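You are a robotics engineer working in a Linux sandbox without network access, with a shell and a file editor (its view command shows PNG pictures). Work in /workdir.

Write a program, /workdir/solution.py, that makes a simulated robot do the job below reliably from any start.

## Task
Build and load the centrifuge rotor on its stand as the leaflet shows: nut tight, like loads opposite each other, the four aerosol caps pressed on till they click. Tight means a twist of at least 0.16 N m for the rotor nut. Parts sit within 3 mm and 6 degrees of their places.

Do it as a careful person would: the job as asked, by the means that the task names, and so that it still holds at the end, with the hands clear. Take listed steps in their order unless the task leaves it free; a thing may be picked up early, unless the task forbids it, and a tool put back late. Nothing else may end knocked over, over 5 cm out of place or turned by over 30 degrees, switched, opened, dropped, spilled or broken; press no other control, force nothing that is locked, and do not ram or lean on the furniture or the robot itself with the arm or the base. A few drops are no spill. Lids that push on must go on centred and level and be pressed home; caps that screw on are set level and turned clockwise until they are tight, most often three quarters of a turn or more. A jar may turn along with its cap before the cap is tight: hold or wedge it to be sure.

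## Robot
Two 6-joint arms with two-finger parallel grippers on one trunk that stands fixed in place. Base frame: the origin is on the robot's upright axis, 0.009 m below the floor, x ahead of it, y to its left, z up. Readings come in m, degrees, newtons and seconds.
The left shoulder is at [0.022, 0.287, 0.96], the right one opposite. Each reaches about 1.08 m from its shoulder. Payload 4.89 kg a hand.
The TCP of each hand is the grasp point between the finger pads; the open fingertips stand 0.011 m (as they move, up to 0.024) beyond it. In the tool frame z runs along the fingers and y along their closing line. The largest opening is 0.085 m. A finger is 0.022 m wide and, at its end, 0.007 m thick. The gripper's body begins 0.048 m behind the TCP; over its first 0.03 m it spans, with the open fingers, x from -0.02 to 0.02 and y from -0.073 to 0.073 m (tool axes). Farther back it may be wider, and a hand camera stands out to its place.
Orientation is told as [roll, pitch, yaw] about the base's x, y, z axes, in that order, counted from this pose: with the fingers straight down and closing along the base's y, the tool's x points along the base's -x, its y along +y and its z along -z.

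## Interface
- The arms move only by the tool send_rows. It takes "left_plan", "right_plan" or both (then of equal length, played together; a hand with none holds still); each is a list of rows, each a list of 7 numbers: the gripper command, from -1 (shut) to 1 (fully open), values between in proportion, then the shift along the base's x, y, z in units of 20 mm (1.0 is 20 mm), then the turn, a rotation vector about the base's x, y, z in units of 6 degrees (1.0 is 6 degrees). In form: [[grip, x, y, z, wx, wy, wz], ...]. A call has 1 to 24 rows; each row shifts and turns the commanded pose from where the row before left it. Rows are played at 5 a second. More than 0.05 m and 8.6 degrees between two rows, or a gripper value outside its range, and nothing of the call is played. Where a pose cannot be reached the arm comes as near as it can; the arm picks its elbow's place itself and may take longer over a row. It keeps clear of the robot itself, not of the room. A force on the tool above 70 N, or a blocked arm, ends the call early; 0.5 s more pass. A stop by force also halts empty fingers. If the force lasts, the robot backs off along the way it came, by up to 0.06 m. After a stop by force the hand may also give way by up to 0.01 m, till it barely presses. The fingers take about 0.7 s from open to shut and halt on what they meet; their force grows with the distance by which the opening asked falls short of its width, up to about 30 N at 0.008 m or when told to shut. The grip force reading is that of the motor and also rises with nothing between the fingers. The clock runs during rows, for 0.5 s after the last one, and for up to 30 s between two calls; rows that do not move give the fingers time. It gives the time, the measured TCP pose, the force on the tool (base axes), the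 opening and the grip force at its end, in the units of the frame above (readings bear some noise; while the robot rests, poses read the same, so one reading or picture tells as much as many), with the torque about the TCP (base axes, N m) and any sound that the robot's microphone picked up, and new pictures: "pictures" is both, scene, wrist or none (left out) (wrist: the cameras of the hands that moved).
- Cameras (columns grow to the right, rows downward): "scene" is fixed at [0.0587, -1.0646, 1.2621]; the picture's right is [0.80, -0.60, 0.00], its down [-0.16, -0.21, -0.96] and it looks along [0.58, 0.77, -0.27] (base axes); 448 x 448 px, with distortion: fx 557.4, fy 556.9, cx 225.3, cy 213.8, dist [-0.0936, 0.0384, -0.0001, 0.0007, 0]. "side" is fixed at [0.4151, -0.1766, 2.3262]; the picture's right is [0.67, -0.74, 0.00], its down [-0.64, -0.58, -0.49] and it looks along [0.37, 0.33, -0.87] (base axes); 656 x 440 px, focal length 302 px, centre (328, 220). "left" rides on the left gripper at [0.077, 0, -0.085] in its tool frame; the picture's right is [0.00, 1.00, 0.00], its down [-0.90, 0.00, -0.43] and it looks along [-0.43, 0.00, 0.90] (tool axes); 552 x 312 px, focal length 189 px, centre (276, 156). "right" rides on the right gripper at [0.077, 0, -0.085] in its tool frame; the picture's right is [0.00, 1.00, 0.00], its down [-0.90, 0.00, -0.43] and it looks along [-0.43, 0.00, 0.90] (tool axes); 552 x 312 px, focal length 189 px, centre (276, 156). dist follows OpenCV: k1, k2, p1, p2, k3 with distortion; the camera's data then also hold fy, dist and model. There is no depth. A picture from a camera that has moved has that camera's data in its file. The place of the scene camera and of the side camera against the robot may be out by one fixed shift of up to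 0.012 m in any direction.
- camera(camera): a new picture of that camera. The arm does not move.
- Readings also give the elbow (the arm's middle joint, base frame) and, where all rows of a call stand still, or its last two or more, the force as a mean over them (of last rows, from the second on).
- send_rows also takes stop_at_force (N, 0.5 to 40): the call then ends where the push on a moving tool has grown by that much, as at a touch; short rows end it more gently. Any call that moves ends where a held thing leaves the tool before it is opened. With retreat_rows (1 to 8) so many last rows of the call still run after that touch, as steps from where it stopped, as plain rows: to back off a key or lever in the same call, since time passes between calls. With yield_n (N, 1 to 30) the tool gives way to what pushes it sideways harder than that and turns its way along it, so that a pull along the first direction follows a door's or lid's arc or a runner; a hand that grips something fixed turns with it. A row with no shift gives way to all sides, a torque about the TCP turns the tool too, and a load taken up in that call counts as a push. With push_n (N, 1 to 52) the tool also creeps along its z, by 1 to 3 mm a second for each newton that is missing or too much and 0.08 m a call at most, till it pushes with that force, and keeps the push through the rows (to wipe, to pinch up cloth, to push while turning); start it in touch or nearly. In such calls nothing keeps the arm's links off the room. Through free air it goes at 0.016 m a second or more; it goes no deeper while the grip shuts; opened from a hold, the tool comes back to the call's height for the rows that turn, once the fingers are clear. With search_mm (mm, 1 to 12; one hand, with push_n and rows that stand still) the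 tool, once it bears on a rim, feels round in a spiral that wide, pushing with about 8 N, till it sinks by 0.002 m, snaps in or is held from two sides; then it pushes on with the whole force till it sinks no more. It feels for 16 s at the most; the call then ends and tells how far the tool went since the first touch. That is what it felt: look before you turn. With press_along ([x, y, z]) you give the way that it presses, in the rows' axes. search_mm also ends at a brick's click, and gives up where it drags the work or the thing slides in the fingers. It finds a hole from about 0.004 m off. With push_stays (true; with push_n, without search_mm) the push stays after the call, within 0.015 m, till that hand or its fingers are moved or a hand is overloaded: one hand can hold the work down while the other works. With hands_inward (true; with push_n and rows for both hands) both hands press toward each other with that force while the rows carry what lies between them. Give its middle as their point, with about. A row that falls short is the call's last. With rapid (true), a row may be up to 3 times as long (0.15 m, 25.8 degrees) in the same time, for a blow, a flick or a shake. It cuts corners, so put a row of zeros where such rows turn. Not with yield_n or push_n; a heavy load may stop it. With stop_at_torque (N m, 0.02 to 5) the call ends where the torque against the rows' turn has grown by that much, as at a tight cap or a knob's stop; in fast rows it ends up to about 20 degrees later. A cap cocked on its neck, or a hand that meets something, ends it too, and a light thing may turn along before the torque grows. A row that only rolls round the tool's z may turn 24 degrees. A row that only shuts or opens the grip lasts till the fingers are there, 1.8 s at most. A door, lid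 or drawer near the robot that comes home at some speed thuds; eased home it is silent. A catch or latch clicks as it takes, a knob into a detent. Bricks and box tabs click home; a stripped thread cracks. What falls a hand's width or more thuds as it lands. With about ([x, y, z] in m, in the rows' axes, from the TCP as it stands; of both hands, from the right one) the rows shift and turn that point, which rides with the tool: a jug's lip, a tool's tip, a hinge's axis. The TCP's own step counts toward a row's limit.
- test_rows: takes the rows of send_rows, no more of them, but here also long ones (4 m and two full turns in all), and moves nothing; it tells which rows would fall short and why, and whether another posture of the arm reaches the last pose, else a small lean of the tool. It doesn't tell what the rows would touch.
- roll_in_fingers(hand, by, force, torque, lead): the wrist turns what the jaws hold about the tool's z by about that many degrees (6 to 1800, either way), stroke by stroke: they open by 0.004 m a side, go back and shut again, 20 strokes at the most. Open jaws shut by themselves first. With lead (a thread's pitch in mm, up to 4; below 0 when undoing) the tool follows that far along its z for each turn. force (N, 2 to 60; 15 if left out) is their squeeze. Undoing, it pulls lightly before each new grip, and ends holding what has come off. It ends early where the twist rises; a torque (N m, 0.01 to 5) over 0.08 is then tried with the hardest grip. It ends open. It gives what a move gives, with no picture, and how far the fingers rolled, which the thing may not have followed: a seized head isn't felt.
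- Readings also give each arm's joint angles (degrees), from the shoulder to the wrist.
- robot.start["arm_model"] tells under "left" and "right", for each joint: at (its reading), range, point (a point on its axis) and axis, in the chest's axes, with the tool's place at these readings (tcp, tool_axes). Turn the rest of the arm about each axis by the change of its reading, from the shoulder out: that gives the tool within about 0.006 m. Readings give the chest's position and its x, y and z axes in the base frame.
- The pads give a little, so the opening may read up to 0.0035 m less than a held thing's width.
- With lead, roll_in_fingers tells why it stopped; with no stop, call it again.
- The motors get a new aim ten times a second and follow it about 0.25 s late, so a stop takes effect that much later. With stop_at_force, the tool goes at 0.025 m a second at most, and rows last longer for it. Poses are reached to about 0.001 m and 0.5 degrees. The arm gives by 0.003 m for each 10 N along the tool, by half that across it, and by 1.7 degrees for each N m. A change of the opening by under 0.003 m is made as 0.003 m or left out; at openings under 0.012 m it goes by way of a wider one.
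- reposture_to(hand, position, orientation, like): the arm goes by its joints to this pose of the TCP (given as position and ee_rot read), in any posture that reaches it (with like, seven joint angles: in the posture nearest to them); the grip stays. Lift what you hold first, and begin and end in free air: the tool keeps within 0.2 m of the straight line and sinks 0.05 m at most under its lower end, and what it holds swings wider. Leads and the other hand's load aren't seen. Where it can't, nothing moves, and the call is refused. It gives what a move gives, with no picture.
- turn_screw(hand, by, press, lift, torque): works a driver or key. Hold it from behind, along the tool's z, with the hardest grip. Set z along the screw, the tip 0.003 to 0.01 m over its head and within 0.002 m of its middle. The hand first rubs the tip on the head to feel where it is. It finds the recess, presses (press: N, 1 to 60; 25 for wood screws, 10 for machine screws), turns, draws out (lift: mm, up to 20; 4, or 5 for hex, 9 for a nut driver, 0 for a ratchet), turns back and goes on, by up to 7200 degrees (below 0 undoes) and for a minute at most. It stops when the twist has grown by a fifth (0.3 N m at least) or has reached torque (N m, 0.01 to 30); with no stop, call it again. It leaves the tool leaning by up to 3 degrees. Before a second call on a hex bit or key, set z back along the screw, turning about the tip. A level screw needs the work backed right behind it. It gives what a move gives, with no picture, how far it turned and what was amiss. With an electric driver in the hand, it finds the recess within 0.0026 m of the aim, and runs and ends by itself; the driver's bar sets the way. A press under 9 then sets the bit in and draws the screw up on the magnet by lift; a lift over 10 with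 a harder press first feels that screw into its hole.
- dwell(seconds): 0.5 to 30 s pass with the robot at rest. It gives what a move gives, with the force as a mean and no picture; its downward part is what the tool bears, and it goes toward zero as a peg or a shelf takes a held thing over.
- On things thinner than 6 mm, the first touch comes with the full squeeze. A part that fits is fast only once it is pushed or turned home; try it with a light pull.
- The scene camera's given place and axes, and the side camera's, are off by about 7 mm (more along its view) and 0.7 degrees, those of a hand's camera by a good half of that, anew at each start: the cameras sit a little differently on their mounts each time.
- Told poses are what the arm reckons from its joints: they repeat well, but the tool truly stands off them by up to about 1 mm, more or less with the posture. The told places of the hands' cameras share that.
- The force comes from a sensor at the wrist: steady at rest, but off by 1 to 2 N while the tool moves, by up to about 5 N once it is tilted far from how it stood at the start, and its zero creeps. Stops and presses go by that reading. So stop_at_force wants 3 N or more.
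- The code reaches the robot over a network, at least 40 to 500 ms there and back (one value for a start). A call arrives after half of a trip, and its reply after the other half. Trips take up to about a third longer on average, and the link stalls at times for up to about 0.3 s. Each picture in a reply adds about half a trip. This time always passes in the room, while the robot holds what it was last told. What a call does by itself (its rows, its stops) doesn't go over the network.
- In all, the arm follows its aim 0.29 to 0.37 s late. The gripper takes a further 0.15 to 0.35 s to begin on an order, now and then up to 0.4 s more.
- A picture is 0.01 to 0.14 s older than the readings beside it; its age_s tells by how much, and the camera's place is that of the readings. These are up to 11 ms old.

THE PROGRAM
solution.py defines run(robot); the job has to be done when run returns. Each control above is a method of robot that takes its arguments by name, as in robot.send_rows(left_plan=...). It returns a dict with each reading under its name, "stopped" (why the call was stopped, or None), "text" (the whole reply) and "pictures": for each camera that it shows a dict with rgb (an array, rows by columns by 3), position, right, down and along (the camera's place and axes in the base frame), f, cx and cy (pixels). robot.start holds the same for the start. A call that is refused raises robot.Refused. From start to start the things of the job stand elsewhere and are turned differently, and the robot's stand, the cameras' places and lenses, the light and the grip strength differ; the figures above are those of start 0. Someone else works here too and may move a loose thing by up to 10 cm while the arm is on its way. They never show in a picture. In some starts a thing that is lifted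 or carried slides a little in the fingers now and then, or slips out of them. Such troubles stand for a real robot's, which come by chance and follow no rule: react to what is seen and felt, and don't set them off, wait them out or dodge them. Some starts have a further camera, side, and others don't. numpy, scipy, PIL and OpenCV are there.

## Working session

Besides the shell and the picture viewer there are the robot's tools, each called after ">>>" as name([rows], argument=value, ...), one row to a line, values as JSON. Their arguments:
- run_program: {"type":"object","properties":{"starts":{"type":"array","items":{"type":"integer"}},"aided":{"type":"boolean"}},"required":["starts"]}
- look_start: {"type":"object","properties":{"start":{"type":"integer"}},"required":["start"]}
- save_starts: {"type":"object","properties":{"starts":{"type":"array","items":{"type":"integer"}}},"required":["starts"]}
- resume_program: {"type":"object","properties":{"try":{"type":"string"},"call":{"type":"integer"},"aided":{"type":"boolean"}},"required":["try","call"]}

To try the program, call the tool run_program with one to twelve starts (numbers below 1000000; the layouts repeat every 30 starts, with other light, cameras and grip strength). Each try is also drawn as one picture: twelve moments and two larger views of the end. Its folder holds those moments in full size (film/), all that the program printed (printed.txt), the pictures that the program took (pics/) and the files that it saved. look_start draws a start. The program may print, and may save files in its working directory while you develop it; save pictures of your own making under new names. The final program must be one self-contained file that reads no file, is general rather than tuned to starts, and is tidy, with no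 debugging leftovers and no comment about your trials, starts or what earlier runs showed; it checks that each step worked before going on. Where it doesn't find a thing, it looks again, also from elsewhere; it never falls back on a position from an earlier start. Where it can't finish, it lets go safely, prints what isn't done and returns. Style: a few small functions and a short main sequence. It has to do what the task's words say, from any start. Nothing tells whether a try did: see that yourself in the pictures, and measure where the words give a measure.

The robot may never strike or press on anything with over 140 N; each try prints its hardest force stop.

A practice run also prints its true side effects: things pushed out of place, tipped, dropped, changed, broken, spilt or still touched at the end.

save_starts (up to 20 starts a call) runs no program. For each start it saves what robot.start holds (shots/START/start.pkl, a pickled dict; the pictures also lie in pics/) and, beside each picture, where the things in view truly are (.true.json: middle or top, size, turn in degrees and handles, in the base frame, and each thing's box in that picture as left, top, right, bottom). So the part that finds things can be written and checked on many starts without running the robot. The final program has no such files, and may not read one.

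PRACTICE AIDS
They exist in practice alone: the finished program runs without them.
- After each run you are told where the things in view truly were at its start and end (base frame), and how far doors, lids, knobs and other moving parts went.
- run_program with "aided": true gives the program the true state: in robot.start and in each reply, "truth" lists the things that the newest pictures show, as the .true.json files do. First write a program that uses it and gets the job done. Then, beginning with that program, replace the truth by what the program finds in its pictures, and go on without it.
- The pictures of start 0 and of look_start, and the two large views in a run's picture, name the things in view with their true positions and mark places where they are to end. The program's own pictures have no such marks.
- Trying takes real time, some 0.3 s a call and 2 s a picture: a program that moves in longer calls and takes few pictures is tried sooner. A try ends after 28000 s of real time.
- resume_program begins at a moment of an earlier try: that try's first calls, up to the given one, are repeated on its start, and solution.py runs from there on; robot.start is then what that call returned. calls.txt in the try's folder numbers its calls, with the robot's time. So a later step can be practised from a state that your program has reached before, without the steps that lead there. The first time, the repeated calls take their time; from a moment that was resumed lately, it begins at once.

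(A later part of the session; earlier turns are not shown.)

```bash
cd /workdir/dev && cat src/7_*.py src/8_*.py src/9_*.py
```

```text
# ---------------------------------------------------------------- keeping track of the bench

# x, y (mirrored for the right hand), distance, elevation and azimuth of the looks over the bench
SURVEY = [(0.72, 0.35, 0.36, 88, 0), (0.80, 0.25, 0.32, 62, 70), (0.95, 0.38, 0.36, 60, 0),
          (0.92, 0.22, 0.36, 55, -50), (0.80, 0.18, 0.32, 80, -110), (0.95, 0.08, 0.36, 58, -20),
          (0.72, 0.05, 0.34, 88, -15)]
SECOND_SURVEY = [(0.70, 0.50, 0.32, 85, 10), (0.86, 0.50, 0.32, 72, 10), (1.06, 0.52, 0.36, 52, 5),
                 (1.05, 0.28, 0.36, 52, -10), (1.0, 0.04, 0.36, 52, -22), (0.82, 0.1, 0.33, 75, -15),
                 (0.68, 0.22, 0.32, 85, -10)]
WIDE = 0.085


class Bench:
    """The arms and all that is known about the things on the bench."""

    def __init__(self, robot):
        self.arms = [Arm(robot, "left"), Arm(robot, "right")]
        self.things, self.stand, self.area = [], None, None

    def others(self, *parts):
        return [t for t in self.things if t not in parts]

    def missing(self):
        return Counter(STOCK) - Counter(t.kind for t in self.things)

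    def loose(self, kind=None):
        return [t for t in self.things if t.holder is None and t.kind.depth and kind in (None, t.kind)]

    def carried_by(self, holder):
        return [p for t in self.things if t.holder is holder for p in (t, *self.carried_by(t))]

    def load_of(self, arm):
        """The opening that the hand needs room for, the things to keep clear of and the part in the hand."""
        held = next(iter(self.carried_by(arm)), None)
        return max(arm.opening, arm.wanted), self.others(held), held


def travel(bench, arm, goal, first=()):
    """Takes the hand, by way of the first poses, over everything to the goal; the other hand makes room."""
    for other in bench.arms:
        if other is not arm:
            park(bench, other)
    fly(bench, arm, goal, first)


def fly(bench, arm, goal, first=()):
    way = route(arm, first[-1] if first else arm.T, goal, *bench.load_of(arm))
    if not arm.follow([*first, *way]):
        raise Trouble(f"the {arm.name} arm was stopped on its way: {arm.reply['stopped']}")


def park(bench, arm):
    home = shift(np.array([0.48, 0.52, 0.33]) * arm.mirror) @ DOWN
    if norm(gap(arm.T, home)[0]) > 0.01:
        fly(bench, arm, home)


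def peek(bench, arm, poses, first=()):
    """A picture from one of the poses, or from as little above them as is clear."""
    tries = np.array([lifted(arm, T, T[2, 3] + rise) for rise in np.arange(0, 0.16, 0.01) for T in poses])
    travel(bench, arm, tries[(clearance(arm, tries, *bench.load_of(arm)) > 0.008).argmax()], first)
    return arm.look()


def look_around(bench, arm, looks):
    arm.wanted = WIDE
    return [peek(bench, arm, [camera_pose([x, y, 0.02] * arm.mirror, distance, elevation, azimuth * arm.mirror[1])])
            for x, y, distance, elevation, azimuth in looks]


def look_at(bench, point, distance, elevation, aside=0):
    """A picture of the point by the nearer hand, from as close to the given direction as it can get."""
    arm = min(bench.arms, key=lambda a: norm(point - a.shoulder) + 0.2 * norm(point - a.T[:3, 3]))
    dx, dy, _ = point - arm.shoulder
    changes = sorted(product((0, 0.03, 0.06, 0.1, 0.15, 0.25), (0, 10, -10, -20, -30), (0, 20, -20, 40, -40)),
                     key=lambda c: c[0] / 0.003 + abs(c[1]) + abs(c[2]) / 2)
    poses = np.array([camera_pose(point, distance + d, elevation + e, np.degrees(np.arctan2(dy, dx)) + aside + a, 95)
                      for d, e, a in changes])
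    clear = clearance(arm, poses, WIDE, bench.things) > 0.015
    if not clear.any():
        raise Trouble("no hand can get a look at a place")
    arm.wanted = WIDE
    travel(bench, arm, poses[clear.argmax()])
    return arm.look()


def take_stock(bench, views, anyhow=False):
    """Adds the missing parts that the views show, lying as usual or anyhow."""
    for tries in (8, 20):
        for kind, count in bench.missing().items():
            rests = kind.rests if anyhow else kind.rests[:2 if kind is CAP else 1]
            for part in find(views, kind, rests, bench.things, count, tries):
                bench.things.append(part)
                if kind is CAP and mouth_evidence(views, part, bench.things) < 0:
                    flip(part)


def first_stock(bench, views):
    """Calibrates the cameras on the plainest parts, finds the parts and calibrates again on them."""
    plain = (STAND, CROSS, *ADAPTERS)
    marks = [rough_match(views, kind, spot) for kind in plain
             for spot in colour_spots(views, kind, kind.upright, STOCK[kind])]
    for reaches in ((14, 14), (8, 4, 3), (3, 2)):
        calibrate(bench.arms, views, marks, reaches)
    for view in views:
        del view.unblocked
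    bench.things = []
    take_stock(bench, views)
    quality = calibrate(bench.arms, views, [t for t in bench.things if t.kind in plain], (3, 2, 1.5))
    note("calibrated", quality, *[x for a in bench.arms for x in (a.mount[:3, 3], a.origin)], [k.name for k in bench.missing()])  #DEV
    return quality > SURE


def seek(bench, near=None):
    """Looks for the missing parts, first around the given place and then all over the bench."""
    if near is not None and bench.missing():
        take_stock(bench, [look_at(bench, near * [1, 1, 0], 0.32, *way) for way in ((85, 0), (65, 50), (65, -50))], True)
    for looks, arm in product((SECOND_SURVEY, SURVEY), bench.arms):
        if bench.missing():
            take_stock(bench, look_around(bench, arm, looks), True)
    if bench.missing():
        raise Trouble("not found: " + ", ".join(kind.name for kind in bench.missing()))


def rack_under(tubes):
    feet = np.array([tube.T[:3, 3] for tube in tubes]) * [1, 1, 0]
    dx, dy, _ = np.linalg.svd(feet - feet.mean(0))[2][0]
    return Part(RACK, shift(feet.mean(0)) @ turn(Z, np.degrees(np.arctan2(dy, dx))))


def survey(bench):
    for looks in (SURVEY, SECOND_SURVEY):
        if first_stock(bench, [view for arm in bench.arms for view in look_around(bench, arm, looks)]):
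            break
    seek(bench)
    bench.stand = next(t for t in bench.things if t.kind is STAND)
    bench.area = cv2.convexHull(np.array([t.middle[:2] for t in bench.things], np.float32))
    bench.things.append(rack_under([t for t in bench.things if t.kind in TUBES]))


def find_drive(bench):
    """Reads from close by how the square drive on the stand is turned."""
    stand = bench.stand
    views = [look_at(bench, stand.middle, 0.14, 45, aside) for aside in (30, -30)]
    refine(stand, outlines(views, [stand], bench.things, most=1500), stand.T, (0.002, 0.002, 0, 0, 0, 0))
    drives = [Part(DRIVE, stand.T @ turn(Z, yaw)) for yaw in range(0, 90, 6)]
    for drive in drives:
        refine(drive, outlines(views, [drive]), drive.T, (3e-4, 3e-4, 3e-4, 0, 0, 0.1), (2, 1.5, 1.5))
    note("drive", [(round(np.degrees(np.arctan2(d.T[1, 0], d.T[0, 0])) % 90), round(float(support(outlines(views, [d]))), 2)) for d in drives])  #DEV
    stand.T[:3, :3] = max(drives, key=lambda drive: support(outlines(views, [drive]))).T[:3, :3]
    snap("drive", views, [stand], stand.T[:3, 3], np.degrees(np.arctan2(stand.T[1, 0], stand.T[0, 0])) % 90)  #DEV


def check_bench(bench, view):
    """Forgets the loose parts that the view should show well but doesn't."""
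    for outline in outlines([view], bench.loose(), bench.things):
        if outline.share > 0.7 and outline.weight > 10 and presence([view], outline.part, bench.things) < 0.25:
            part, things = outline.part, bench.others(outline.part)
            score, seen = match_at([view], part.kind, part.T, apply(part.T, part.kind.paint).mean(0), things)
            snap("doubt", [view], [part, seen], part.kind.name, score, part.middle, seen.middle)  #DEV
            if score < 0.3 or norm(seen.middle - part.middle) > 0.005:
                bench.things = things
    if bench.missing():
        raise Trouble("a part is no longer where it was")


# ---------------------------------------------------------------- handling the parts

TOUCH, SEATED = 4, 0.002


def grip(arm, width):
    arm.wanted = 0
    arm.stay()
    if abs(arm.opening - width) > 0.0045:
        raise Trouble("the fingers didn't close on the part")


def pick(bench, move):
    """Takes hold of the part, after a close look at where it is now."""
    arm, part, grasp = move.arm, move.part, move.grasp
    part.T, arm.wanted = move.start, grasp.width + FINGER_PLAY
    view = peek(bench, arm, [raised(part.T @ grasp.T, 0.05) @ shift(-0.02 * X)])
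    refine(part, outlines([view], [part], bench.things), shift(part.middle), (0.002, 0.002, 0, 0, 0, 0.05 * bool(part.kind.folds)))
    snap("pick", [view], [part], part.kind.name, *gap(move.start, part.T), presence([view], part, bench.things))  #DEV
    if part.kind is CAP: mouth_evidence([view], part, bench.things)  #DEV
    check_bench(bench, view)
    tool = part.T @ grasp.T
    travel(bench, arm, raised(tool, 0.035))
    if not arm.follow([tool], stop_at_force=TOUCH) and norm(gap(arm.T, tool)[0]) > 0.003:
        raise Trouble("the fingers met something on their way down")
    grip(arm, grasp.width)
    part.pass_to(arm)
    part.local[1, 3] = inv(grasp.T)[1, 3]


def check_hold(part, views):
    """Fits how the part sits in the fingers, where it may have slid or swung."""
    arm, before, fits = part.holder, part.T, []
    views = [view.carried_along() for view in views]
    pads = arm.T @ shift((fingertip(arm.opening) - 0.011) * Z)
    slides = grid(np.arange(-0.012, 0.0121, 0.001), [0], np.arange(-0.008, 0.02, 0.001)) @ pads[:3, :3].T
    guesses = []
    for swing in range(-24, 25, 3):
        part.T = pads @ turn(Y, swing) @ inv(pads) @ before
        scores = sum(o.likeness(slides) for o in outlines(views, [part], most=120)) + np.zeros(len(slides))
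        guesses.append((scores.max(), shift(slides[scores.argmax()]) @ part.T))
    for T, slack in ((before, 0.0004), (max(guesses, key=lambda guess: guess[0])[1], 0.003)):
        part.T = T
        refine(part, outlines(views, [part]), pads, (slack + 0.0005, 0.002, slack, 0.01, 0.03, 0.01), (4, 2, 1.5))
        fits.append((support(outlines(views, [part])), part.T))
    note("hold", *[x for s, T in fits for x in (s, inv(pads)[:3, :3] @ (apply(T @ inv(before), pads[:3, 3]) - pads[:3, 3]), (inv(pads)[:3, :3] @ gap(before, T)[1]).round(1).tolist())])  #DEV
    score, part.T = fits[int(fits[1][0] > max(fits[0][0] + 0.12, FOUND))]
    return score


def check_target(bench, seat, views):
    """Fits the stand, the cross or the swinging bucket that the seat belongs to."""
    base = seat.holder.holder if seat.kind in TUBES else seat.holder
    group, before = [base, *bench.carried_by(base)], base.T
    lines = [o for view in views for o in outlines([view], group, view.as_then(bench.things), most=800)]
    if base.kind is BUCKET:
        refine(base, lines, base.T @ PIVOT, (0.001, 0.0015, 0.0003, 0.003, 0.05, 0.015))
    else:
        refine(bench.stand, lines, bench.stand.T, (0.002, 0.002, 0, 0, 0, 0.05 * (base.kind is CROSS)))
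    snap("target", views, group, base.kind.name, gap(before, base.T)[0], (base.T[:3, :3].T @ gap(before, base.T)[1]).round(1).tolist(), support(lines))  #DEV
    return support(lines)


def tool_for(part, pose):
    """The tool pose that puts the held part there."""
    return pose @ inv(part.local)


def lower(part, goal, entry, end, force=TOUCH):
    """Lowers a held part, slowest where it enters and where it ends. Gives the height left to its goal."""
    tool, now = tool_for(part, goal), part.T[2, 3] - goal[2, 3]
    heights = np.r_[now, np.arange(entry + 0.004, max(entry - 0.007, end + 0.008), -0.002), np.linspace(end + 0.008, end, 6)]
    part.holder.follow([raised(tool, h) for h in heights if h <= now], stop_at_force=force)
    note("lowered", gap(goal, part.T)[0], gap(goal, part.T)[1].round(1).tolist())  #DEV
    return part.T[2, 3] - goal[2, 3]


def release(bench, part):
    """Lets go, backs off upward and gives a picture of the part."""
    arm = part.holder
    part.pass_to(None)
    arm.wanted = arm.opening + FINGER_PLAY
    arm.stay()
    return peek(bench, arm, [raised(arm.T, 0.045) @ shift(-0.01 * X)], [raised(arm.T, 0.015), raised(arm.T, 0.04)])


def lift_off(part):
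    """Poses that take a part just picked straight up, out of any rack."""
    return [raised(part.holder.T, h) for h in ((0.008, 0.025, 0.05) if part.kind in TUBES else (0.005, 0.02))]


def set_down(bench, move):
    """Puts the held part on the bench, to take it anew from there."""
    arm, part = move.arm, move.part
    view = peek(bench, arm, [raised(tool_for(part, move.goal), 0.025)], lift_off(part))
    check_hold(part, [view])
    snap("down", [view], [part])  #DEV
    if lower(part, move.goal, 0, -0.001) > 0.006:
        raise Trouble("something is in the way on the bench")
    part.T = move.goal
    view = release(bench, part)
    refine(part, outlines([view], [part], bench.things), shift(part.middle), (0.002, 0.002, 0, 0, 0, 0.05))


def bring(bench, move, seat):
    """Carries the held part over its seat, lines the two up by sight and lowers it in."""
    arm, part, kind = move.arm, move.part, move.part.kind
    offset = inv(raised(seat.T, kind.short)) @ move.goal
    entry, first = seat.holder.kind.height - seat.local[2, 3], lift_off(part)
    for miss in np.array([0 * X, 0 * X, X, -X, Y, -Y]) * 0.002:
        over = raised(tool_for(part, seat.T @ offset), entry + 0.015)
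        views = [peek(bench, arm, [over @ shift(side * Y) for side in (0.055, -0.055)], first), peek(bench, arm, [over])]
        check_hold(part, views)
        snap("held", views[-1:], [part])  #DEV
        check_target(bench, seat, views)
        goal = shift(miss) @ seat.T @ offset
        left = lower(part, goal, entry, kind.short - 0.001 - EXTRA.get(kind.name, 0))
        if kind.short + SEATED + EXTRA.get(kind.name, 0) < left < entry + 0.002:
            left = ease_in(part, goal)
        if left < kind.short + SEATED + EXTRA.get(kind.name, 0):
            return
        first = [raised(arm.T, entry + 0.012 - left)]
    raise Trouble(f"the {kind.name} doesn't go in")


def ease_in(part, goal):
    """Feels for the way in with a light push; the cross is twisted to and fro till it takes the drive."""
    arm, push = part.holder, {"push_n": 6, "press_along": [0, 0, -1]}
    for twist in (0,) if part.kind is not CROSS or part.T[2, 3] > goal[2, 3] + 0.02 else (5, -10, 17, -24):
        if part.T[2, 3] - goal[2, 3] > part.kind.short + SEATED:
            if twist:
                arm.follow([tool_for(part, part.T @ turn(Z, twist * t)) for t in np.linspace(0.1, 1, 10)], **push)
            else:
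                arm.stay(3, search_mm=4, **push)
    note("eased", gap(goal, part.T)[0], gap(goal, part.T)[1].round(1).tolist())  #DEV
    return part.T[2, 3] - goal[2, 3]


def press_home(cap):
    arm = cap.holder
    for force in (15, 25, 35, 48):
        arm.stay(6, push_n=force, press_along=[0, 0, -1])
        note("press", force, cap.T[:3, 3], arm.force)  #DEV
        if "click" in arm.reply["text"]:
            return


def install(bench, seat):
    """Gets a part of the seat's kind into the seat, by way of the bench if it needs another grasp."""
    move = best_move(bench, bench.loose(seat.kind), seat.T)
    pick(bench, move)
    while not move.final:
        set_down(bench, move)
        move = best_move(bench, [move.part], seat.T)
        pick(bench, move)
    bring(bench, move, seat)
    if seat.kind is CAP:
        press_home(move.part)
    if seat.kind is NUT:
        tighten(bench, move.part, seat)
    view = release(bench, move.part)
    bench.things = [*bench.others(move.part), seat]
    check_target(bench, seat, [view])
    snap("seated", [view], [seat], seat.kind.name, presence([view], seat, bench.things))  #DEV


# ---------------------------------------------------------------- the nut

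PITCH, TIGHT, STEP = 0.00125, 0.25, 8


def nut_stroke(bench, nut, seat):
    """The hand and its poses about the seated nut, clockwise, that make the longest clear stroke."""
    strokes = []
    for arm, grasp in product(bench.arms, [g for g in grasps(NUT) if abs(g.tilt) <= 50]):
        poses = np.array([raised(seat.T, 0.002) @ turn(Z, -angle) @ grasp.T for angle in range(0, 720, STEP)])
        clear = clearance(arm, poses, grasp.width + FINGER_PLAY, bench.others(nut)) > 0.002
        clear &= arm.reaches(raised(poses, 0.05))
        clear[1:] &= abs(np.diff(arm.joints(poses), axis=0)).max(1) < 2 * STEP
        run = max(np.split(poses, np.flatnonzero(~clear)), key=len)[1:]
        strokes.append((len(run) - abs(grasp.tilt) / 4, arm, run))
    note("stroke", *[x for s, a, r in [max(strokes, key=lambda stroke: stroke[0])] for x in (s, a.name, len(r) * STEP)])  #DEV
    return max(strokes, key=lambda stroke: stroke[0])[1:]


def tighten(bench, nut, seat):
    """Runs the nut down its stud stroke by stroke, till it holds the twist."""
    height = nut.T[2, 3] - seat.T[2, 3]
    arm, poses = nut_stroke(bench, nut, seat)
    release(bench, nut)
    arm.wanted = NUT.widths[0] + FINGER_PLAY
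    travel(bench, arm, raised(poses[0], height + 0.03))
    arm.follow([raised(poses[0], height)], stop_at_force=TOUCH)
    for _ in range(3600 // (STEP * len(poses)) + 1):
        grip(arm, NUT.widths[0])
        stroke = [raised(T, max(height - PITCH * i * STEP / 360, 0)) for i, T in enumerate(poses)]
        free = arm.follow(stroke[1:], stop_at_torque=0.12)
        done = np.argmin([norm(gap(T, arm.T)[1]) for T in stroke])
        height = max(height - PITCH * done * STEP / 360, 0)
        note("stroke", free, done * STEP, height, arm.force, arm.moment)  #DEV
        if not free:
            arm.stay(3)  #DEV
            arm.wanted = NUT.widths[0] + FINGER_PLAY
            arm.stay()
            arm.follow([raised(T, height) for T in poses[done::-1]])
            grip(arm, NUT.widths[0])
            steps = [raised(seat.T @ turn(Z, -a) @ inv(seat.T) @ poses[0], height) for a in np.arange(1, 72, 1.5)]
            if not arm.follow(steps, stop_at_torque=TIGHT):
                arm.stay(3)  #DEV
                nut.T = seat.T
                nut.pass_to(arm)
                return
            done = 9
        arm.wanted = NUT.widths[0] + FINGER_PLAY
        arm.stay()
        arm.follow([raised(T, height) for T in poses[done::-1]])
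    raise Trouble("the nut doesn't get tight")


# ---------------------------------------------------------------- the job

EXTRA = {"yellow tube": 0.012, "red tube": 0.012}


def list_seats(bench):
    """Every part at its place in the rotor, in the leaflet's order; within a step, the farthest first."""
    def seat(kind, holder, local):
        return Part(kind, holder.T @ local, holder)

    def far_first(seats):
        return sorted(seats, key=lambda s: -norm(s.middle - shoulder))

    stand = bench.stand
    shoulder = min((arm.shoulder for arm in bench.arms), key=lambda s: norm(s - stand.middle))
    cross = seat(CROSS, stand, shift(0.05 * Z))
    buckets = [seat(BUCKET, cross, turn(Z, a) @ shift([0.072, 0, 0.015]) @ inv(PIVOT)) for a in (0, 180, 90, 270)]
    pairs = sorted((buckets[:2], buckets[2:]), key=lambda pair: abs(pair[0].T[:3, 0] @ (stand.middle - shoulder)))
    yellow, red = ([seat(kind, bucket, shift(0.003 * Z)) for bucket in pair] for kind, pair in zip(ADAPTERS, pairs))
    steps = ([cross], [seat(NUT, stand, shift(0.096 * Z))], buckets, yellow, red,
             [seat(YELLOW_TUBE, adapter, shift([0, y, 0.033])) for adapter in yellow for y in (-0.0115, 0.0115)]
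             + [seat(RED_TUBE, adapter, shift(0.008 * Z)) for adapter in red],
             [seat(CAP, bucket, shift(0.0664 * Z)) for bucket in buckets])
    return [s for step in steps for s in far_first(step)]


def run(robot):
    bench = Bench(robot)
    seats = restore(bench)  #DEV
    if not seats:
        survey(bench)
        find_drive(bench)
        seats = list_seats(bench)
    for seat in seats:
        if seat not in bench.things:
            checkpoint(bench, seats, seat.kind.name)  #DEV
            install(bench, seat)
    for arm in bench.arms:
        park(bench, arm)
```

```bash
cd /workdir/dev && cat v.py rp.py t_dry.py t10.py t_plan.py; ls /workdir/runs /workdir/runs/010_start1 | head -80; df -h /workdir | tail -1
```

```text
import sys,numpy as np,cv2,glob
from show import sheet
# v.py cols scale crop run:snap ...
cols,scale,crop=int(sys.argv[1]),float(sys.argv[2]),eval(sys.argv[3]); ims=[]
for a in sys.argv[4:]:
    if ':' in a: run,a=a.split(':'); d=glob.glob(f'/workdir/runs/{run.replace("_","_start")}*'); d=min(d,key=len)
    if a.isdigit(): im=cv2.imread(f'{d}/snap{int(a):03d}.jpg')[...,::-1]; parts=[im[i:i+624] for i in range(0,len(im),624)]
    else: parts=[cv2.resize(cv2.imread(sorted(glob.glob(f'{d}/{a}'))[0])[...,::-1],None,fx=2,fy=2,interpolation=cv2.INTER_CUBIC)]
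    ims+=[p[crop[1]:crop[3],crop[0]:crop[2]] if crop else p for p in parts]
sheet(ims,cols,scale)
from t_find import *
import os
def rundir(run): return min(glob.glob(f'/workdir/runs/{run.replace("_","_start")}*'),key=len)
def replies(run):
    out=[None]; d=rundir(run); f=open(d+'/replies.pkl','rb')
    pics=iter([p for p in sorted(glob.glob(d+'/pics/*.png'),key=lambda p:int(os.path.basename(p).split('_')[0])) if not os.path.basename(p).startswith('000')])
    while True:
        try: r=pickle.load(f)
        except EOFError: return out
        for p in r[2]['pictures'].values(): p['file']=next(pics,None)
        out.append(r)
class RB:
    def __init__(s,k): s.start=pickle.load(open(f'/workdir/shots/{k%30}/start.pkl','rb'))
def state(run,call):
    d=rundir(run); b=Bench(RB(int(run.split('_')[1]))); f=([f for f in sorted(glob.glob(d+'/ck*.pkl')) if int(f[-8:-4])<=call] or sorted(glob.glob(d+'/ck*.pkl'))[:1])[-1]
    return b,load_state(b,f)
def view_at(R,b,call):
    name,kw,r=R[call]; a=b.arms[kw['camera']=='right']
    a.read(next(x[2] for x in R[call:0:-1] if a.name+'_plan' in x[1]))
    p=dict(r['pictures'][a.name]); p['rgb']=cv2.imread(p['file'])[...,::-1].copy(); return View(a,p)
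from t_find import *
import traceback
NAMES={'rotor stand':STAND,'rotor cross':CROSS,'rotor bucket':BUCKET,'yellow tube adapter':YELLOW_ADAPTER,'red tube adapter':RED_ADAPTER,'short yellow sample tube':YELLOW_TUBE,'long red sample tube':RED_TUBE}
class Robot:
    Refused=KeyError
    def __init__(s,k):
        s.start=pickle.load(open(f'/workdir/shots/{k%30}/start.pkl','rb')); s.r=dict(s.start); s.t=0; s.calls=0; s.turned=0; s.worst=1
    def send_rows(s,**kw):
        h='left' if 'left_plan' in kw else 'right'; r=s.r; r['stopped']=None; r['text']='click'
        p=np.array(r[h+'_position']); R=Rotation.from_euler('xyz',r[h+'_ee_rot'],degrees=True); assert 0<len(kw[h+'_plan'])<=24
        for row in kw[h+'_plan']:
            assert norm(row[1:4])*.02<=.05 and norm(row[4:])*6<=8.6 and abs(row[0])<=1,row
            p=p+np.array(row[1:4])*.02; R=Rotation.from_rotvec(np.array(row[4:])*6,degrees=True)*R
            s.t+=max(.2,norm(row[1:4])*.02/.025*('stop_at_force' in kw))
            if 'stop_at_torque' in kw:
                s.turned-=row[6]*6
                if s.turned>2100: r['stopped']='twist'; break
        s.t+=.8; s.calls+=1
        r[h+'_position']=p.tolist(); r[h+'_ee_rot']=R.as_euler('xyz',degrees=True).tolist()
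        if row[0]>-1: r[h+'_opening']=(row[0]+1)*.0425
        return dict(r)
def setup(k):
    b=Bench(Robot(k)); rng=np.random.default_rng(k)
    for a in b.arms: a.origin=np.array([0,0,[t for t in truth(k) if t['name']=='rotor stand'][0]['foot_top_z'][0]])
    for t in truth(k):
        kind=NAMES[t['name']]; b.things.append(Part(kind,shift([*t['centre'][:2],0])@turn(Z,t['yaw'] or 0)@kind.upright))
    b.stand=[t for t in b.things if t.kind is STAND][0]
    b.things.append(rack_under([t for t in b.things if t.kind in TUBES]))
    for kind in (NUT,CAP,CAP,CAP,CAP):
        for i in range(10000):
            p=np.array([rng.uniform(.6,1.0),b.stand.middle[1]+rng.uniform(-.05,.42),.02])
            if p[1]<.57 and min(t.shape.distance(apply(inv(t.T),p)) for t in b.things)>(.06 if kind is CAP else .045): break
        b.things.append(Part(kind,shift(p*[1,1,0])@turn(Z,rng.uniform(0,360))@kind.rests[int(kind is CAP and rng.random()<.15)]))
    b.area=cv2.convexHull(np.array([t.middle[:2] for t in b.things],np.float32))
    return b
def fake_grip(arm,width,*a):
    arm.wanted=0; arm.robot.r[arm.name+'_opening']=width; arm.stay(5)
log=[]
def stub():
    sol.grip=fake_grip
    for n in ('refine','outlines','check_bench','snap','survey','find_drive','checkpoint'): setattr(sol,n,lambda *a,**k:None)
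    for n in ('presence','mouth_evidence','check_hold','check_target'): setattr(sol,n,lambda *a,**k:1.0)
    Arm.look=lambda s:None
    def nt(*a):
        if a[0]=='plan': log.append(('' if a[-1] else '~')+''.join(w[0] for w in a[1].split())+a[3][0].upper()+str(a[4][1]))
        if a[0]=='stroke' and isinstance(a[2],str): log.append('[%s %d t%d]'%(a[2][0],a[3],(a[3]/8-a[1])*4))
    sol.note=nt
if __name__=='__main__':
  stub()
  for k in eval(sys.argv[1]):
    b=setup(k); log.clear(); t0=time.process_time()
    for seat in list_seats(b):
        try: install(b,seat)
        except Trouble as e:
            log.append('!!'+str(e)+'@'+'>'.join(f.name for f in traceback.extract_tb(e.__traceback__)[2:-2])); break
    r=b.arms[0].robot; print(k,'cpu%.0f t%.0f n%d'%(time.process_time()-t0,r.t,r.calls),*log,flush=True)
from t_dry import *
stub()
for k in eval(sys.argv[1]):
    b=setup(k)
    for seat in list_seats(b):
        try: install(b,seat)
        except Trouble as e:
            print('==',k,e); kind=seat.kind
            for name,T,things in [('part',p.T,b.others(p)) for p in b.loose(kind)]+[('seat',raised(seat.T,kind.short),b.things)]:
                out=[]
                for th in (things,[]):
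                    c,_=hold_costs(b.arms,kind,[T],th); out.append(' '.join('%s%d/%d'%('LR'[a],grasps(kind)[g].width*1000,grasps(kind)[g].tilt) for a,g in zip(*np.nonzero(np.isfinite(c[0]))))[:70])
                a=b.arms[0]; d=T[:3,3]-a.shoulder
                print(name,(T[:3,3]*1000).round(),'dist %.3f az %.0f'%(norm(d[:2]),np.degrees(np.arctan2(T[1,1],T[0,1])-np.arctan2(d[1],d[0]))%90),out)
            break
from t_find import *
class FakeRobot:
    def __init__(s,k): s.start=pickle.load(open(f'/workdir/shots/{k}/start.pkl','rb'))
def getbench(s):
    b=Bench(FakeRobot(s)); views=[]
    for a,h in zip(b.arms,'lr'):
        for k in range(7):
            pic=pickle.load(open(f'/workdir/runs/008_start{s}/{h}{k}.pkl','rb'))
            a.opening=pic['opening']; a.told=shift(pic['p']); a.told[:3,:3]=pic['R']
            views.append(View(a,pic))
    return b,views
if __name__=='__main__':
  for s in map(int,sys.argv[1:]):
    b,views=getbench(s); t0=time.process_time(); sc=[]
    sol.note=lambda *a: sc.append(a[1][:1]+a[1][-2:]+str(a[2]) if a[0]=='match' else a[1].round(2)) if a[0]!='calibrated' else note(*a)
    first_stock(b,views); print(s,'t',round(time.process_time()-t0,1),*sc)
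    err=[]
    for p in b.things:
        if p.kind not in (NUT,CAP,RACK):
            t=min(truth(s),key=lambda t:norm(t['centre'][:2]-p.middle[:2])); err.append('%.1f'%(1000*norm(t['centre'][:2]-p.middle[:2])))
    print('  err',*err)
    for a in b.arms: a.robot=None; a.reply=None
    pickle.dump(([(t.kind.name,t.T) for t in b.things],b.arms,b.area),open(f'bench{s}.pkl','wb'))
    a=b.arms[s%2]; q=np.array([[10,30,60,120,70,40.],[-20,50,30,100,120,-140]]); assert abs(a.joints(a.links(q)[0])-q).max()<1e-6
/workdir/runs:
003_start3
004_start0
005_start0
006_start0
007_start0
008_start1
008_start24
008_start3
008_start6
008_start8
008_start9
009_start0
009_start1
010_start0
010_start1

/workdir/runs/010_start1:
calls.txt
ck0034.pkl
ck0047.pkl
ck0129.pkl
ck0144.pkl
ck0157.pkl
ck0170.pkl
ck0183.pkl
ck0196.pkl
ck0209.pkl
ck0224.pkl
ck0239.pkl
ck0253.pkl
ck0268.pkl
ck0282.pkl
ck0295.pkl
ck0308.pkl
ck0321.pkl
ck0347.pkl
ck0366.pkl
film
film.png
log.txt
pics
printed.txt
replies.pkl
snap001.jpg
snap002.jpg
snap003.jpg
snap004.jpg
snap005.jpg
snap006.jpg
snap007.jpg
snap008.jpg
snap009.jpg
snap010.jpg
snap011.jpg
snap012.jpg
snap013.jpg
snap014.jpg
snap015.jpg
snap016.jpg
snap017.jpg
snap018.jpg
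snap019.jpg
snap020.jpg
snap021.jpg
snap022.jpg
snap023.jpg
snap024.jpg
snap025.jpg
snap026.jpg
snap027.jpg
snap028.jpg
snap029.jpg
snap030.jpg
snap031.jpg
snap032.jpg
snap033.jpg
snap034.jpg
snap035.jpg
snap036.jpg
/dev/vda        252G  1.7G   80G   3% /
```

View /workdir/runs/010_start1/film.png

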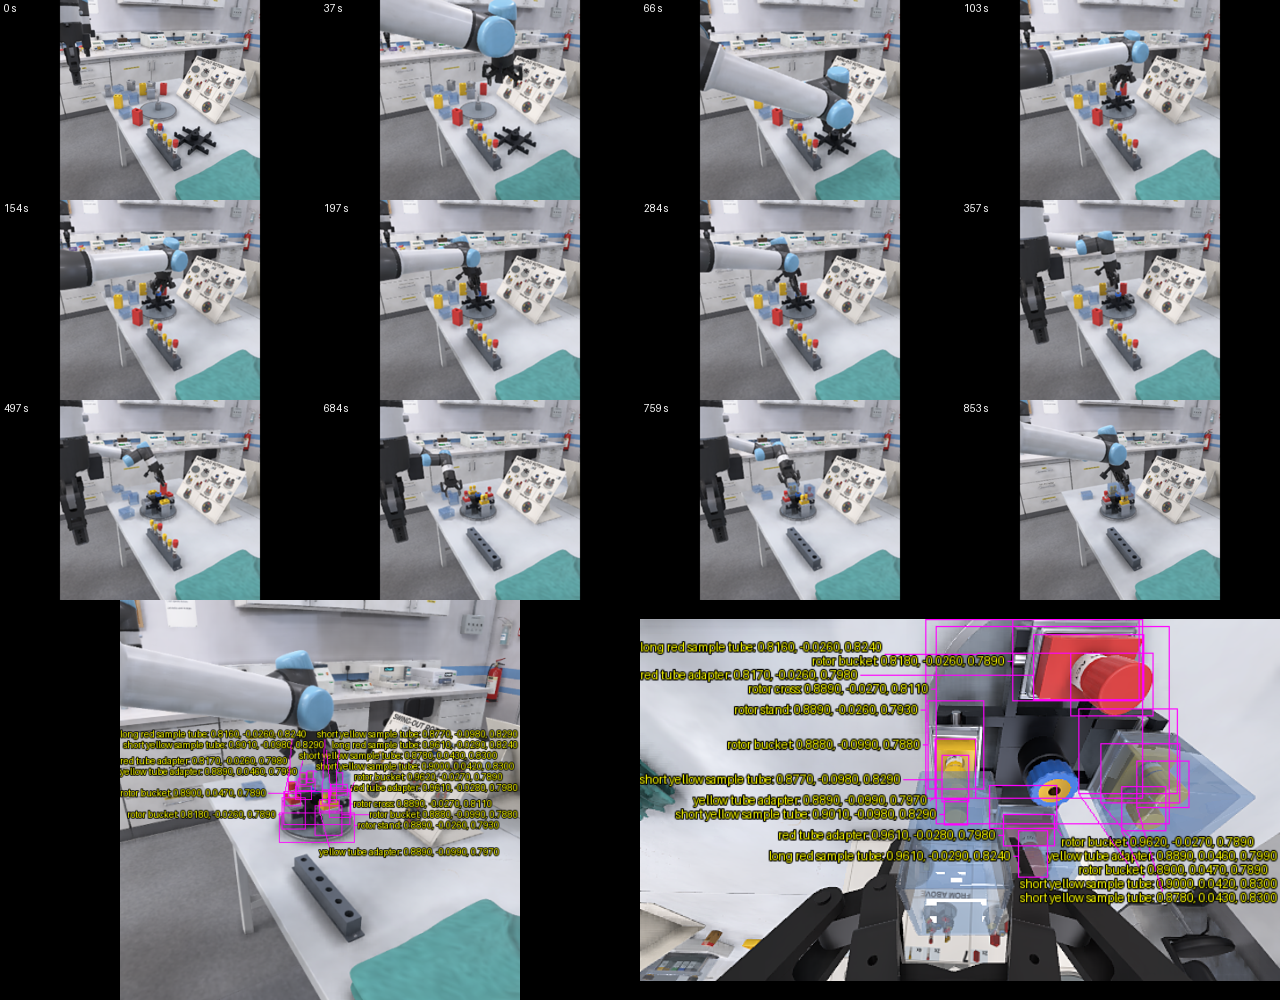

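```bash
cd /workdir && grep -n "checkpoint" runs/010_start1/log.txt; sed -n '/checkpoint call 321/,$p' runs/010_start1/log.txt | cut -c1-260 | head -120
```

```text
48:57s cpu7 == checkpoint call 34 cross
66:80s cpu8 == checkpoint call 47 nut
168:298s cpu9 == checkpoint call 129 bucket
189:332s cpu10 == checkpoint call 144 bucket
207:357s cpu10 == checkpoint call 157 bucket
225:379s cpu11 == checkpoint call 170 bucket
243:404s cpu12 == checkpoint call 183 yellow adapter
261:426s cpu12 == checkpoint call 196 yellow adapter
279:448s cpu13 == checkpoint call 209 red adapter
299:480s cpu13 == checkpoint call 224 red adapter
319:512s cpu14 == checkpoint call 239 red tube
338:540s cpu15 == checkpoint call 253 yellow tube
358:574s cpu16 == checkpoint call 268 yellow tube
377:603s cpu17 == checkpoint call 282 yellow tube
395:624s cpu17 == checkpoint call 295 yellow tube
413:646s cpu18 == checkpoint call 308 red tube
431:669s cpu18 == checkpoint call 321 cap
471:732s cpu20 == checkpoint call 347 cap
501:770s cpu20 == checkpoint call 366 cap
669s cpu18 == checkpoint call 321 cap
669s cpu18 plan cap 5.18 left (np.float64(0.058), 40) [795.8 127.7   0. ] [962.8 -26.9  79.3] True
674s cpu18   #322 r22  [ 479.3 -520.2 1065.8] [0.1, -0.2, -0.1] F [1.2, -0.3, 0.3] M [0.05, 0.17, 0.01] o 0.0312 0 
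680s cpu19   #323 l17  [794.5 118.5 860.9] [0.1, -39.7, -95.0] F [-0.3, 1.9, -0.7] M [-0.29, -0.02, 0.04] o 0.0696 0.1 
680s cpu19 [82] pick cap [-0.1 -0.5  0. ] [  0.    0.  -12.6] 0.731
680s cpu19 mouth [194.9 333.3]
682s cpu19   #325 l1  [795.6 131.8 833.8] [-0.1, -40.1, -94.9] F [-0.4, 1.1, 0.5] M [-0.12, -0.04, 0.04] o 0.0696 0.1 
684s cpu19   #326 l1 {'stop_at_force': 4} [795.6 132.4 798.5] [-0.1, -40.1, -94.9] F [-0.9, 1.6, 0.8] M [-0.15, -0.11, 0.1] o 0.0696 0.1 
686s cpu19   #327 l1  [795.6 132.4 798.6] [-0.1, -40.1, -94.9] F [-1.1, 2.1, 0.6] M [-0.22, -0.11, 0.12] o 0.0588 31.8 
692s cpu19   #328 l24  [956.8  27.6 968.8] [0.1, -40.4, 0.9] F [0.3, 0.0, 0.6] M [0.01, 0.08, 0.03] o 0.0588 31.7 
693s cpu19   #329 l2  [955.9  27.3 909.9] [0.1, -40.4, 0.9] F [0.3, -0.9, 0.5] M [0.09, 0.09, 0.11] o 0.0588 31.7 
697s cpu19   #331 l14  [956.7 -27.  910.7] [0.1, -40.5, 0.9] F [0.7, -0.3, 0.9] M [0.03, 0.14, 0.04] o 0.0588 31.2 
697s cpu19 hold 0.678 [-0.4  0.  -0.2] [0.0, 0.4, 0.1] 0.481 [-1.8  0.1 -1. ] [-0.1, 4.8, 0.1]
697s cpu19 [83] held
697s cpu19 [84] target bucket [-0.5  0.1  0.1] [0.0, 0.8, -0.1] 0.45
700s cpu19   #333 l10 {'stop_at_force': 4} [957.4 -27.3 885.7] [0.0, -40.4, 0.9] F [0.5, -0.6, 1.8] M [0.03, 0.08, 0.08] o 0.0588 32.1 STOP row 8 (left hand): touch
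700s cpu19 lowered [-0.4 -0.3  8.1] [0.1, -0.3, -0.1]
705s cpu19   #334 l3 {'search_mm': 4, 'push_n': 6, 'press_along': [0, 0, -1]} [956.1 -28.2 879.6] [0.5, -40.5, 0.0] F [-0.2, 0.5, 2.7] M [0.01, 0.05, 0.04] o 0.0588 31.4 STOP row 3 (left hand): it sank and bears again, or is held from two sides the left tool w
705s cpu19 eased [-1.5 -0.8  2. ] [0.5, -0.4, -0.6]
707s cpu19   #335 l7  [957.6  28.2 909.6] [-0.1, -40.4, 0.9] F [0.5, -0.4, 1.0] M [0.04, 0.13, 0.05] o 0.0588 31.7 
711s cpu19   #337 l16  [958.1 -26.8 909.3] [0.2, -40.0, 1.2] F [-0.1, -0.4, 0.8] M [0.05, 0.05, 0.05] o 0.0588 31.6 
711s cpu19 hold 0.736 [ 0.1 -0.2 -0.2] [-0.0, 0.5, -0.0] 0.595 [-1.4  0.   0.1] [-0.0, 5.3, 0.0]
711s cpu19 [85] held
711s cpu20 [86] target bucket [ 0.2 -0.9  0. ] [0.0, 0.1, -0.1] 0.441
715s cpu20   #339 l10 {'stop_at_force': 4} [958.5 -28.1 885.7] [-0.1, -40.3, 0.9] F [0.7, -0.6, 2.2] M [0.05, 0.19, 0.07] o 0.0588 31.4 STOP row 8 (left hand): touch
715s cpu20 lowered [-0.4 -0.6  8.1] [-0.0, 0.3, -0.0]
720s cpu20   #340 l3 {'search_mm': 4, 'push_n': 6, 'press_along': [0, 0, -1]} [955.7 -28.8 879.3] [0.7, -40.8, 0.3] F [0.1, -0.1, 2.6] M [0.01, 0.02, 0.03] o 0.0588 31.3 STOP row 3 (left hand): it sank and bears again, or is held from two sides the left tool w
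720s cpu20 eased [-2.7 -0.6  1.8] [0.6, -0.2, -0.1]
722s cpu20   #341 l6 {'push_n': 15, 'press_along': [0, 0, -1]} [955.8 -28.6 878.4] [0.5, -41.4, 0.4] F [0.3, 0.5, 14.7] M [0.1, 0.04, 0.03] o 0.0588 31.3 
722s cpu20 press 15 [961.6 -28.3  80.3] [ 0.3  0.5 14.7]
724s cpu20   #342 l6 {'push_n': 25, 'press_along': [0, 0, -1]} [956.  -28.7 877.5] [0.2, -41.4, 0.6] F [0.5, 1.1, 24.2] M [0.03, 0.34, 0.02] o 0.0588 31.4  heard: snap
724s cpu20 press 25 [961.8 -28.6  79.4] [ 0.5  1.1 24.2]
726s cpu20   #343 l6 {'push_n': 35, 'press_along': [0, 0, -1]} [956.8 -28.3 876.8] [0.2, -42.2, 0.6] F [-1.1, 2.2, 33.5] M [0.07, 0.05, -0.06] o 0.0588 32.1 
726s cpu20 press 35 [963.5 -28.2  78.8] [-1.1  2.2 33.5]
728s cpu20   #344 l6 {'push_n': 48, 'press_along': [0, 0, -1]} [956.6 -28.4 868.4] [0.1, -41.1, 0.7] F [1.5, 2.2, 44.1] M [0.1, 1.0, -0.07] o 0.0588 32.3 
728s cpu20 press 48 [962.1 -28.4  70.3] [ 1.5  2.2 44.1]
730s cpu20   #345 l1  [956.3 -28.4 869.1] [0.0, -41.1, 0.7] F [0.6, -0.4, 0.9] M [0.06, 0.08, 0.05] o 0.0696 0.1 
732s cpu20   #346 l3  [963.2 -28.2 890.2] [0.3, -40.6, 0.4] F [0.0, -0.6, 0.7] M [0.04, 0.01, 0.05] o 0.0696 0.1 
732s cpu20 [87] target bucket [ 2.3 -0.9  0.3] [0.0, -2.8, 0.1] 0.625
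732s cpu20 [88] seated cap 0.641
732s cpu20 == checkpoint call 347 cap
732s cpu20 plan cap 5.16 left (np.float64(0.058), -50) [743.3   9.1  21.1] [887.8  43.9  79.3] True
737s cpu20   #348 l20  [698.5  -1.6 826.2] [0.0, -40.1, 12.5] F [0.5, -0.3, 1.7] M [0.02, 0.15, 0.04] o 0.0696 0 
737s cpu20 [89] pick cap [0.6 0.1 0. ] [   0.     0.  -625.6] 0.587
737s cpu20 mouth [232.  284.8]
738s cpu20   #350 l1  [683.8  -3.  798.8] [0.0, -40.1, 12.4] F [0.9, -0.3, 1.0] M [0.03, 0.12, 0.05] o 0.0696 0 
740s cpu20   #351 l1 {'stop_at_force': 4} [683.4  -3.8 763.6] [0.0, -40.1, 11.9] F [0.5, -0.4, 0.8] M [0.04, 0.07, 0.06] o 0.0696 0 
742s cpu20   #352 l1  [683.3  -3.8 763.6] [0.0, -40.1, 11.9] F [1.1, -0.6, 1.5] M [0.03, 0.15, 0.08] o 0.0588 31.4 
748s cpu20   #353 l24  [833.   48.4 993.8] [0.6, 48.5, 90.3] F [0.0, 1.7, -1.5] M [-0.35, -0.01, -0.01] o 0.0588 31.2 
749s cpu20   #354 l2  [833.   48.3 940.1] [-0.2, 48.5, 90.1] F [-1.1, 1.6, 0.1] M [-0.17, -0.11, 0.13] o 0.0588 31.5 
751s cpu20   #356 l5  [887.7  48.3 910.5] [-0.2, 48.3, 90.1] F [-0.4, 1.7, -0.1] M [-0.18, -0.04, 0.03] o 0.0588 31.5 
751s cpu20 hold 0.695 [-0.9 -0.4 -0.5] [-0.2, -0.3, 0.1] 0.732 [-9.2  0.1  6.1] [-0.1, 0.0, 0.1]
751s cpu20 [90] held
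751s cpu20 [91] target bucket [0. 0. 0.] [0.0, 0.0, 0.0] 0
754s cpu20   #358 l10 {'stop_at_force': 4} [887.4  48.2 886.5] [-0.3, 48.8, 89.9] F [-0.4, 1.0, 1.2] M [-0.16, -0.05, 0.01] o 0.0588 31.1 STOP row 7 (left hand): touch
754s cpu20 lowered [0.3 0.3 8.8] [-0.1, -0.1, -0.3]
758s cpu20   #359 l3 {'search_mm': 4, 'push_n': 6, 'press_along': [0, 0, -1]} [888.4  47.8 879.6] [-0.7, 48.3, 89.6] F [-0.1, 1.4, 1.9] M [-0.26, -0.03, 0.01] o 0.0588 31.3 STOP row 3 (left hand): it sank and bears again, or is held from two sides the left too
758s cpu20 eased [1.6 0.5 1.9] [0.4, -0.4, -0.3]
760s cpu20   #360 l6 {'push_n': 15, 'press_along': [0, 0, -1]} [888.9  48.3 879.1] [-1.0, 48.6, 89.4] F [-0.8, 1.7, 14.4] M [-0.32, 0.04, 0.01] o 0.0588 31.1 
760s cpu20 press 15 [890.   44.6  80.6] [-0.8  1.7 14.4]
762s cpu20   #361 l6 {'push_n': 25, 'press_along': [0, 0, -1]} [888.6  48.7 878. ] [-0.9, 49.0, 89.4] F [-2.5, 3.3, 24.1] M [-0.39, 0.21, 0.0] o 0.0588 31.3  heard: snap
762s cpu20 press 25 [889.7  44.5  79.5] [-2.5  3.3 24.1]
764s cpu20   #362 l6 {'push_n': 35, 'press_along': [0, 0, -1]} [889.1  49.8 877.5] [-1.0, 49.4, 89.3] F [-4.1, 3.7, 34.9] M [-0.57, 0.32, -0.03] o 0.0588 31.9 
764s cpu20 press 35 [890.2  45.2  79.1] [-4.1  3.7 34.9]
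766s cpu20   #363 l6 {'push_n': 48, 'press_along': [0, 0, -1]} [889.6  49.7 862. ] [-0.8, 49.4, 89.4] F [-3.8, 3.0, 35.8] M [-0.53, 0.47, -0.1] o 0.0588 31.6 
766s cpu20 press 48 [890.6  45.1  63.6] [-3.8  3.  35.8]
769s cpu20   #364 l1  [889.8  49.4 862.7] [-0.7, 49.5, 89.4] F [0.0, 1.8, -0.2] M [-0.25, 0.0, -0.01] o 0.0701 0.1 
770s cpu20   #365 l3  [889.   54.1 880.3] [-0.7, 48.2, 89.4] F [-0.3, 1.4, -0.3] M [-0.22, -0.04, 0.02] o 0.0701 0.1 
770s cpu20 [92] target bucket [-0.7  0.1  0. ] [-0.0, -0.0, -0.3] 0.57
770s cpu20 [93] seated cap 0.427
770s cpu20 == checkpoint call 366 cap
770s cpu21 plan cap 8.53 left (np.float64(0.058), 50) [722.1 355.5  21.1] [710.  70.   0.] False
776s cpu21   #367 l18  [796.2 375.8 810.5] [0.1, 39.9, 15.3] F [-0.4, 0.7, -1.2] M [-0.1, 0.03, 0.04] o 0.0701 0 
776s cpu21 [94] pick cap [-0.9 -0.4  0. ] [ 0.  -0.  64.3] 0.663
776s cpu21 mouth [289.5 150.4]
776s cpu21 [95] doubt cap 0.902 [780.7 224.8  21.1] [779.7 222.8  21.1]
777s cpu21   #369 l1  [781.1 371.1 797.8] [0.0, 40.1, 14.8] F [0.3, 1.5, -1.3] M [-0.16, 0.12, 0.1] o 0.0701 0 
779s cpu21   #370 l1 {'stop_at_force': 4} [780.1 371.3 763. ] [0.1, 40.1, 14.8] F [-0.5, 1.8, -1.2] M [-0.21, 0.02, 0.14] o 0.0701 0 
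782s cpu21   #371 l1  [780.5 371.3 763.3] [0.0, 40.1, 14.9] F [-0.5, 1.3, -1.1] M [-0.16, 0.02, 0.1] o 0.0588 31.2 
787s cpu22   #372 l24  [709.5  71.2 893.1] [0.2, -49.7, -30.3] F [0.2, -0.2, 0.8] M [0.05, 0.1, 0.01] o 0.0588 31.4 
788s cpu22   #373 l2  [704.7  72.5 822.3] [0.2, -50.0, -30.4] F [0.6, 0.1, 0.5] M [0.01, 0.11, -0.03] o 0.0588 31.3 
788s cpu22 hold 0.714 [ 0.3 -0.1 -0.1] [0.0, 1.0, -0.0] 0.769 [ 0.7 -0.1 -1.2] [0.0, -0.3, -0.0]
788s cpu22 [96] down
792s cpu22   #375 l7 {'stop_at_force': 4} [704.7  72.5 798.7] [0.3, -51.0, -30.4] F [0.4, -0.1, 1.8] M [0.05, 0.07, -0.01] o 0.0588 31.5 STOP row 7 (left hand): touch
792s cpu22 lowered [ 0.  -0.5  1. ] [-0.0, -0.1, -0.2]
793s cpu22   #376 l1  [704.7  72.5 798.7] [0.3, -51.0, -30.4] F [-0.2, 0.3, 1.2] M [0.0, 0.04, -0.01] o 0.0696 0 
794s cpu22   #377 l3  [710.5  69.6 851.2] [0.3, -50.9, -30.4] F [0.6, 0.1, 0.1] M [-0.05, 0.03, -0.06] o 0.0696 0 
794s cpu22 plan cap 3.42 right (np.float64(0.042), 10) [710.1  69.5  -0. ] [888.8 -98.7  79.2] True
799s cpu22   #379 l18  [ 479.7  520.7 1066.1] [0.1, 0.0, 0.2] F [-0.1, 1.0, -0.5] M [-0.11, -0.04, -0.04] o 0.0696 0.1 
804s cpu22   #380 r24  [728.6  52.3 868.9] [-0.3, -9.5, 57.7] F [1.2, -0.7, -0.2] M [0.12, 0.16, 0.05] o 0.0532 0.1 
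806s cpu22   #381 r1  [719.2  85.4 853.3] [-0.1, -10.1, 60.2] F [1.2, 0.1, 0.4] M [0.0, 0.18, 0.06] o 0.0532 0.1 
806s cpu22 [97] pick cap [-0.7 -0.   0. ] [-0.  -0.   6.5] 0.852
806s cpu22 mouth [200.  208.6]
807s cpu22   #383 r1  [708.6  67.7 835.8] [-0.1, -10.3, 60.3] F [0.9, 0.2, 0.8] M [-0.04, 0.14, 0.04] o 0.0532 0.1 
809s cpu22   #384 r1 {'stop_at_force': 4} [708.3  67.5 800.2] [-0.1, -10.2, 60.2] F [1.3, 0.0, 0.7] M [0.0, 0.21, 0.06] o 0.0532 0 
811s cpu22   #385 r1  [708.4  67.6 800.5] [-0.1, -9.7, 60.2] F [0.3, 0.1, 1.0] M [-0.04, 0.05, 0.02] o 0.0428 31.7 
815s cpu22   #386 r17  [ 887.7 -152.7  903.5] [-1.1, -9.6, 1.0] F [0.2, -0.2, 0.2] M [0.04, 0.05, 0.02] o 0.0428 31.7 
817s cpu22   #388 r6  [887.3 -97.6 932.3] [-1.2, -10.6, 0.9] F [-0.2, -1.7, 33.6] M [-0.17, 0.14, -0.03] o 0.0428 31.5 
817s cpu22 hold 0.679 [-0.3  0.3 -0.2] [0.1, -0.3, 0.1] 0.728 [-0.6  0.3 -0.6] [0.2, 0.5, 0.1]
817s cpu22 [98] held
817s cpu22 [99] target bucket [-0.6 -0.5  0. ] [0.0, -0.8, 0.0] 0.563
819s cpu22   #390 r11 {'stop_at_force': 4} [888.2 -96.9 930.4] [-1.8, -10.3, 1.3] F [0.6, -0.5, -0.1] M [0.06, 0.11, 0.02] o 0.0428 32.5 STOP row 2 (right hand): touch
819s cpu22 lowered [ 3.4 -0.3 51. ] [0.3, -0.9, -0.0]
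821s cpu22   #391 r7  [ 886.4 -151.   904.7] [-2.2, -9.5, 1.5] F [0.5, -0.5, 0.3] M [0.07, 0.09, 0.03] o 0.0428 31.5 
826s cpu23   #393 r16  [886.4 -95.9 927.8] [-2.2, -10.1, 1.4] F [-0.4, -1.4, 26.9] M [-0.21, 0.07, 0.02] o 0.0428 32 
826s cpu23 hold 0.454 [0.7 0.1 0.2] [0.5, -0.4, -0.4] 0.727 [-1.7 -0.4 -5.5] [0.1, 1.5, -0.1]
826s cpu23 [100] held
826s cpu23 [101] target bucket [-0.  -0.8  0.1] [0.0, -0.5, 0.0] 0.646
827s cpu23   #395 r11 {'stop_at_force': 4} [886.  -95.7 928. ] [-2.4, -10.7, 1.2] F [0.2, -0.1, 4.8] M [-0.01, -0.1, 0.01] o 0.0428 31.5 STOP row 2 (right hand): touch
827s cpu23 lowered [ 1.   0.2 54.3] [0.1, 0.3, -0.2]
830s cpu23   #396 r7  [ 884.5 -151.3  897.1] [-2.4, -10.4, 1.3] F [0.5, -0.6, 0.5] M [0.09, 0.11, 0.04] o 0.0428 31.4 
832s cpu23   #398 r6  [884.7 -94.6 924.8] [-2.5, -11.8, 1.2] F [-1.1, -0.5, 30.5] M [-0.03, 0.11, -0.01] o 0.0428 32 
832s cpu23 hold 0.437 [-0.4  0.1 -0.2] [0.1, -0.2, 0.1] 0.694 [-1.6  0.3 -2.7] [-0.1, 2.7, -0.2]
832s cpu23 [102] held
832s cpu23 [103] target bucket [-0.   0.7 -0. ] [0.0, 0.7, -0.5] 0.636
834s cpu23   #400 r11 {'stop_at_force': 4} [885.5 -97.2 924.6] [-1.8, -13.3, 1.0] F [0.3, -0.2, 4.6] M [0.09, -0.13, 0.04] o 0.0428 31.5 STOP row 2 (right hand): touch
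834s cpu23 lowered [-0.2 -0.1 53.9] [0.0, 0.4, 0.3]
836s cpu23   #401 r7  [ 883.  -153.2  893.9] [-1.9, -13.3, 1.1] F [0.3, -0.4, 0.4] M [0.06, 0.1, 0.03] o 0.0428 32.5 
838s cpu23   #403 r6  [884.3 -96.  922.4] [-2.3, -14.8, 0.4] F [-1.5, -1.7, 30.9] M [-0.16, 0.18, 0.02] o 0.0428 31.7 
838s cpu24 hold 0.517 [-0.1 -0.4 -0.2] [0.2, -0.3, 0.1] 0.746 [-0.7 -0.1 -2.5] [-0.0, 2.7, -0.1]
```

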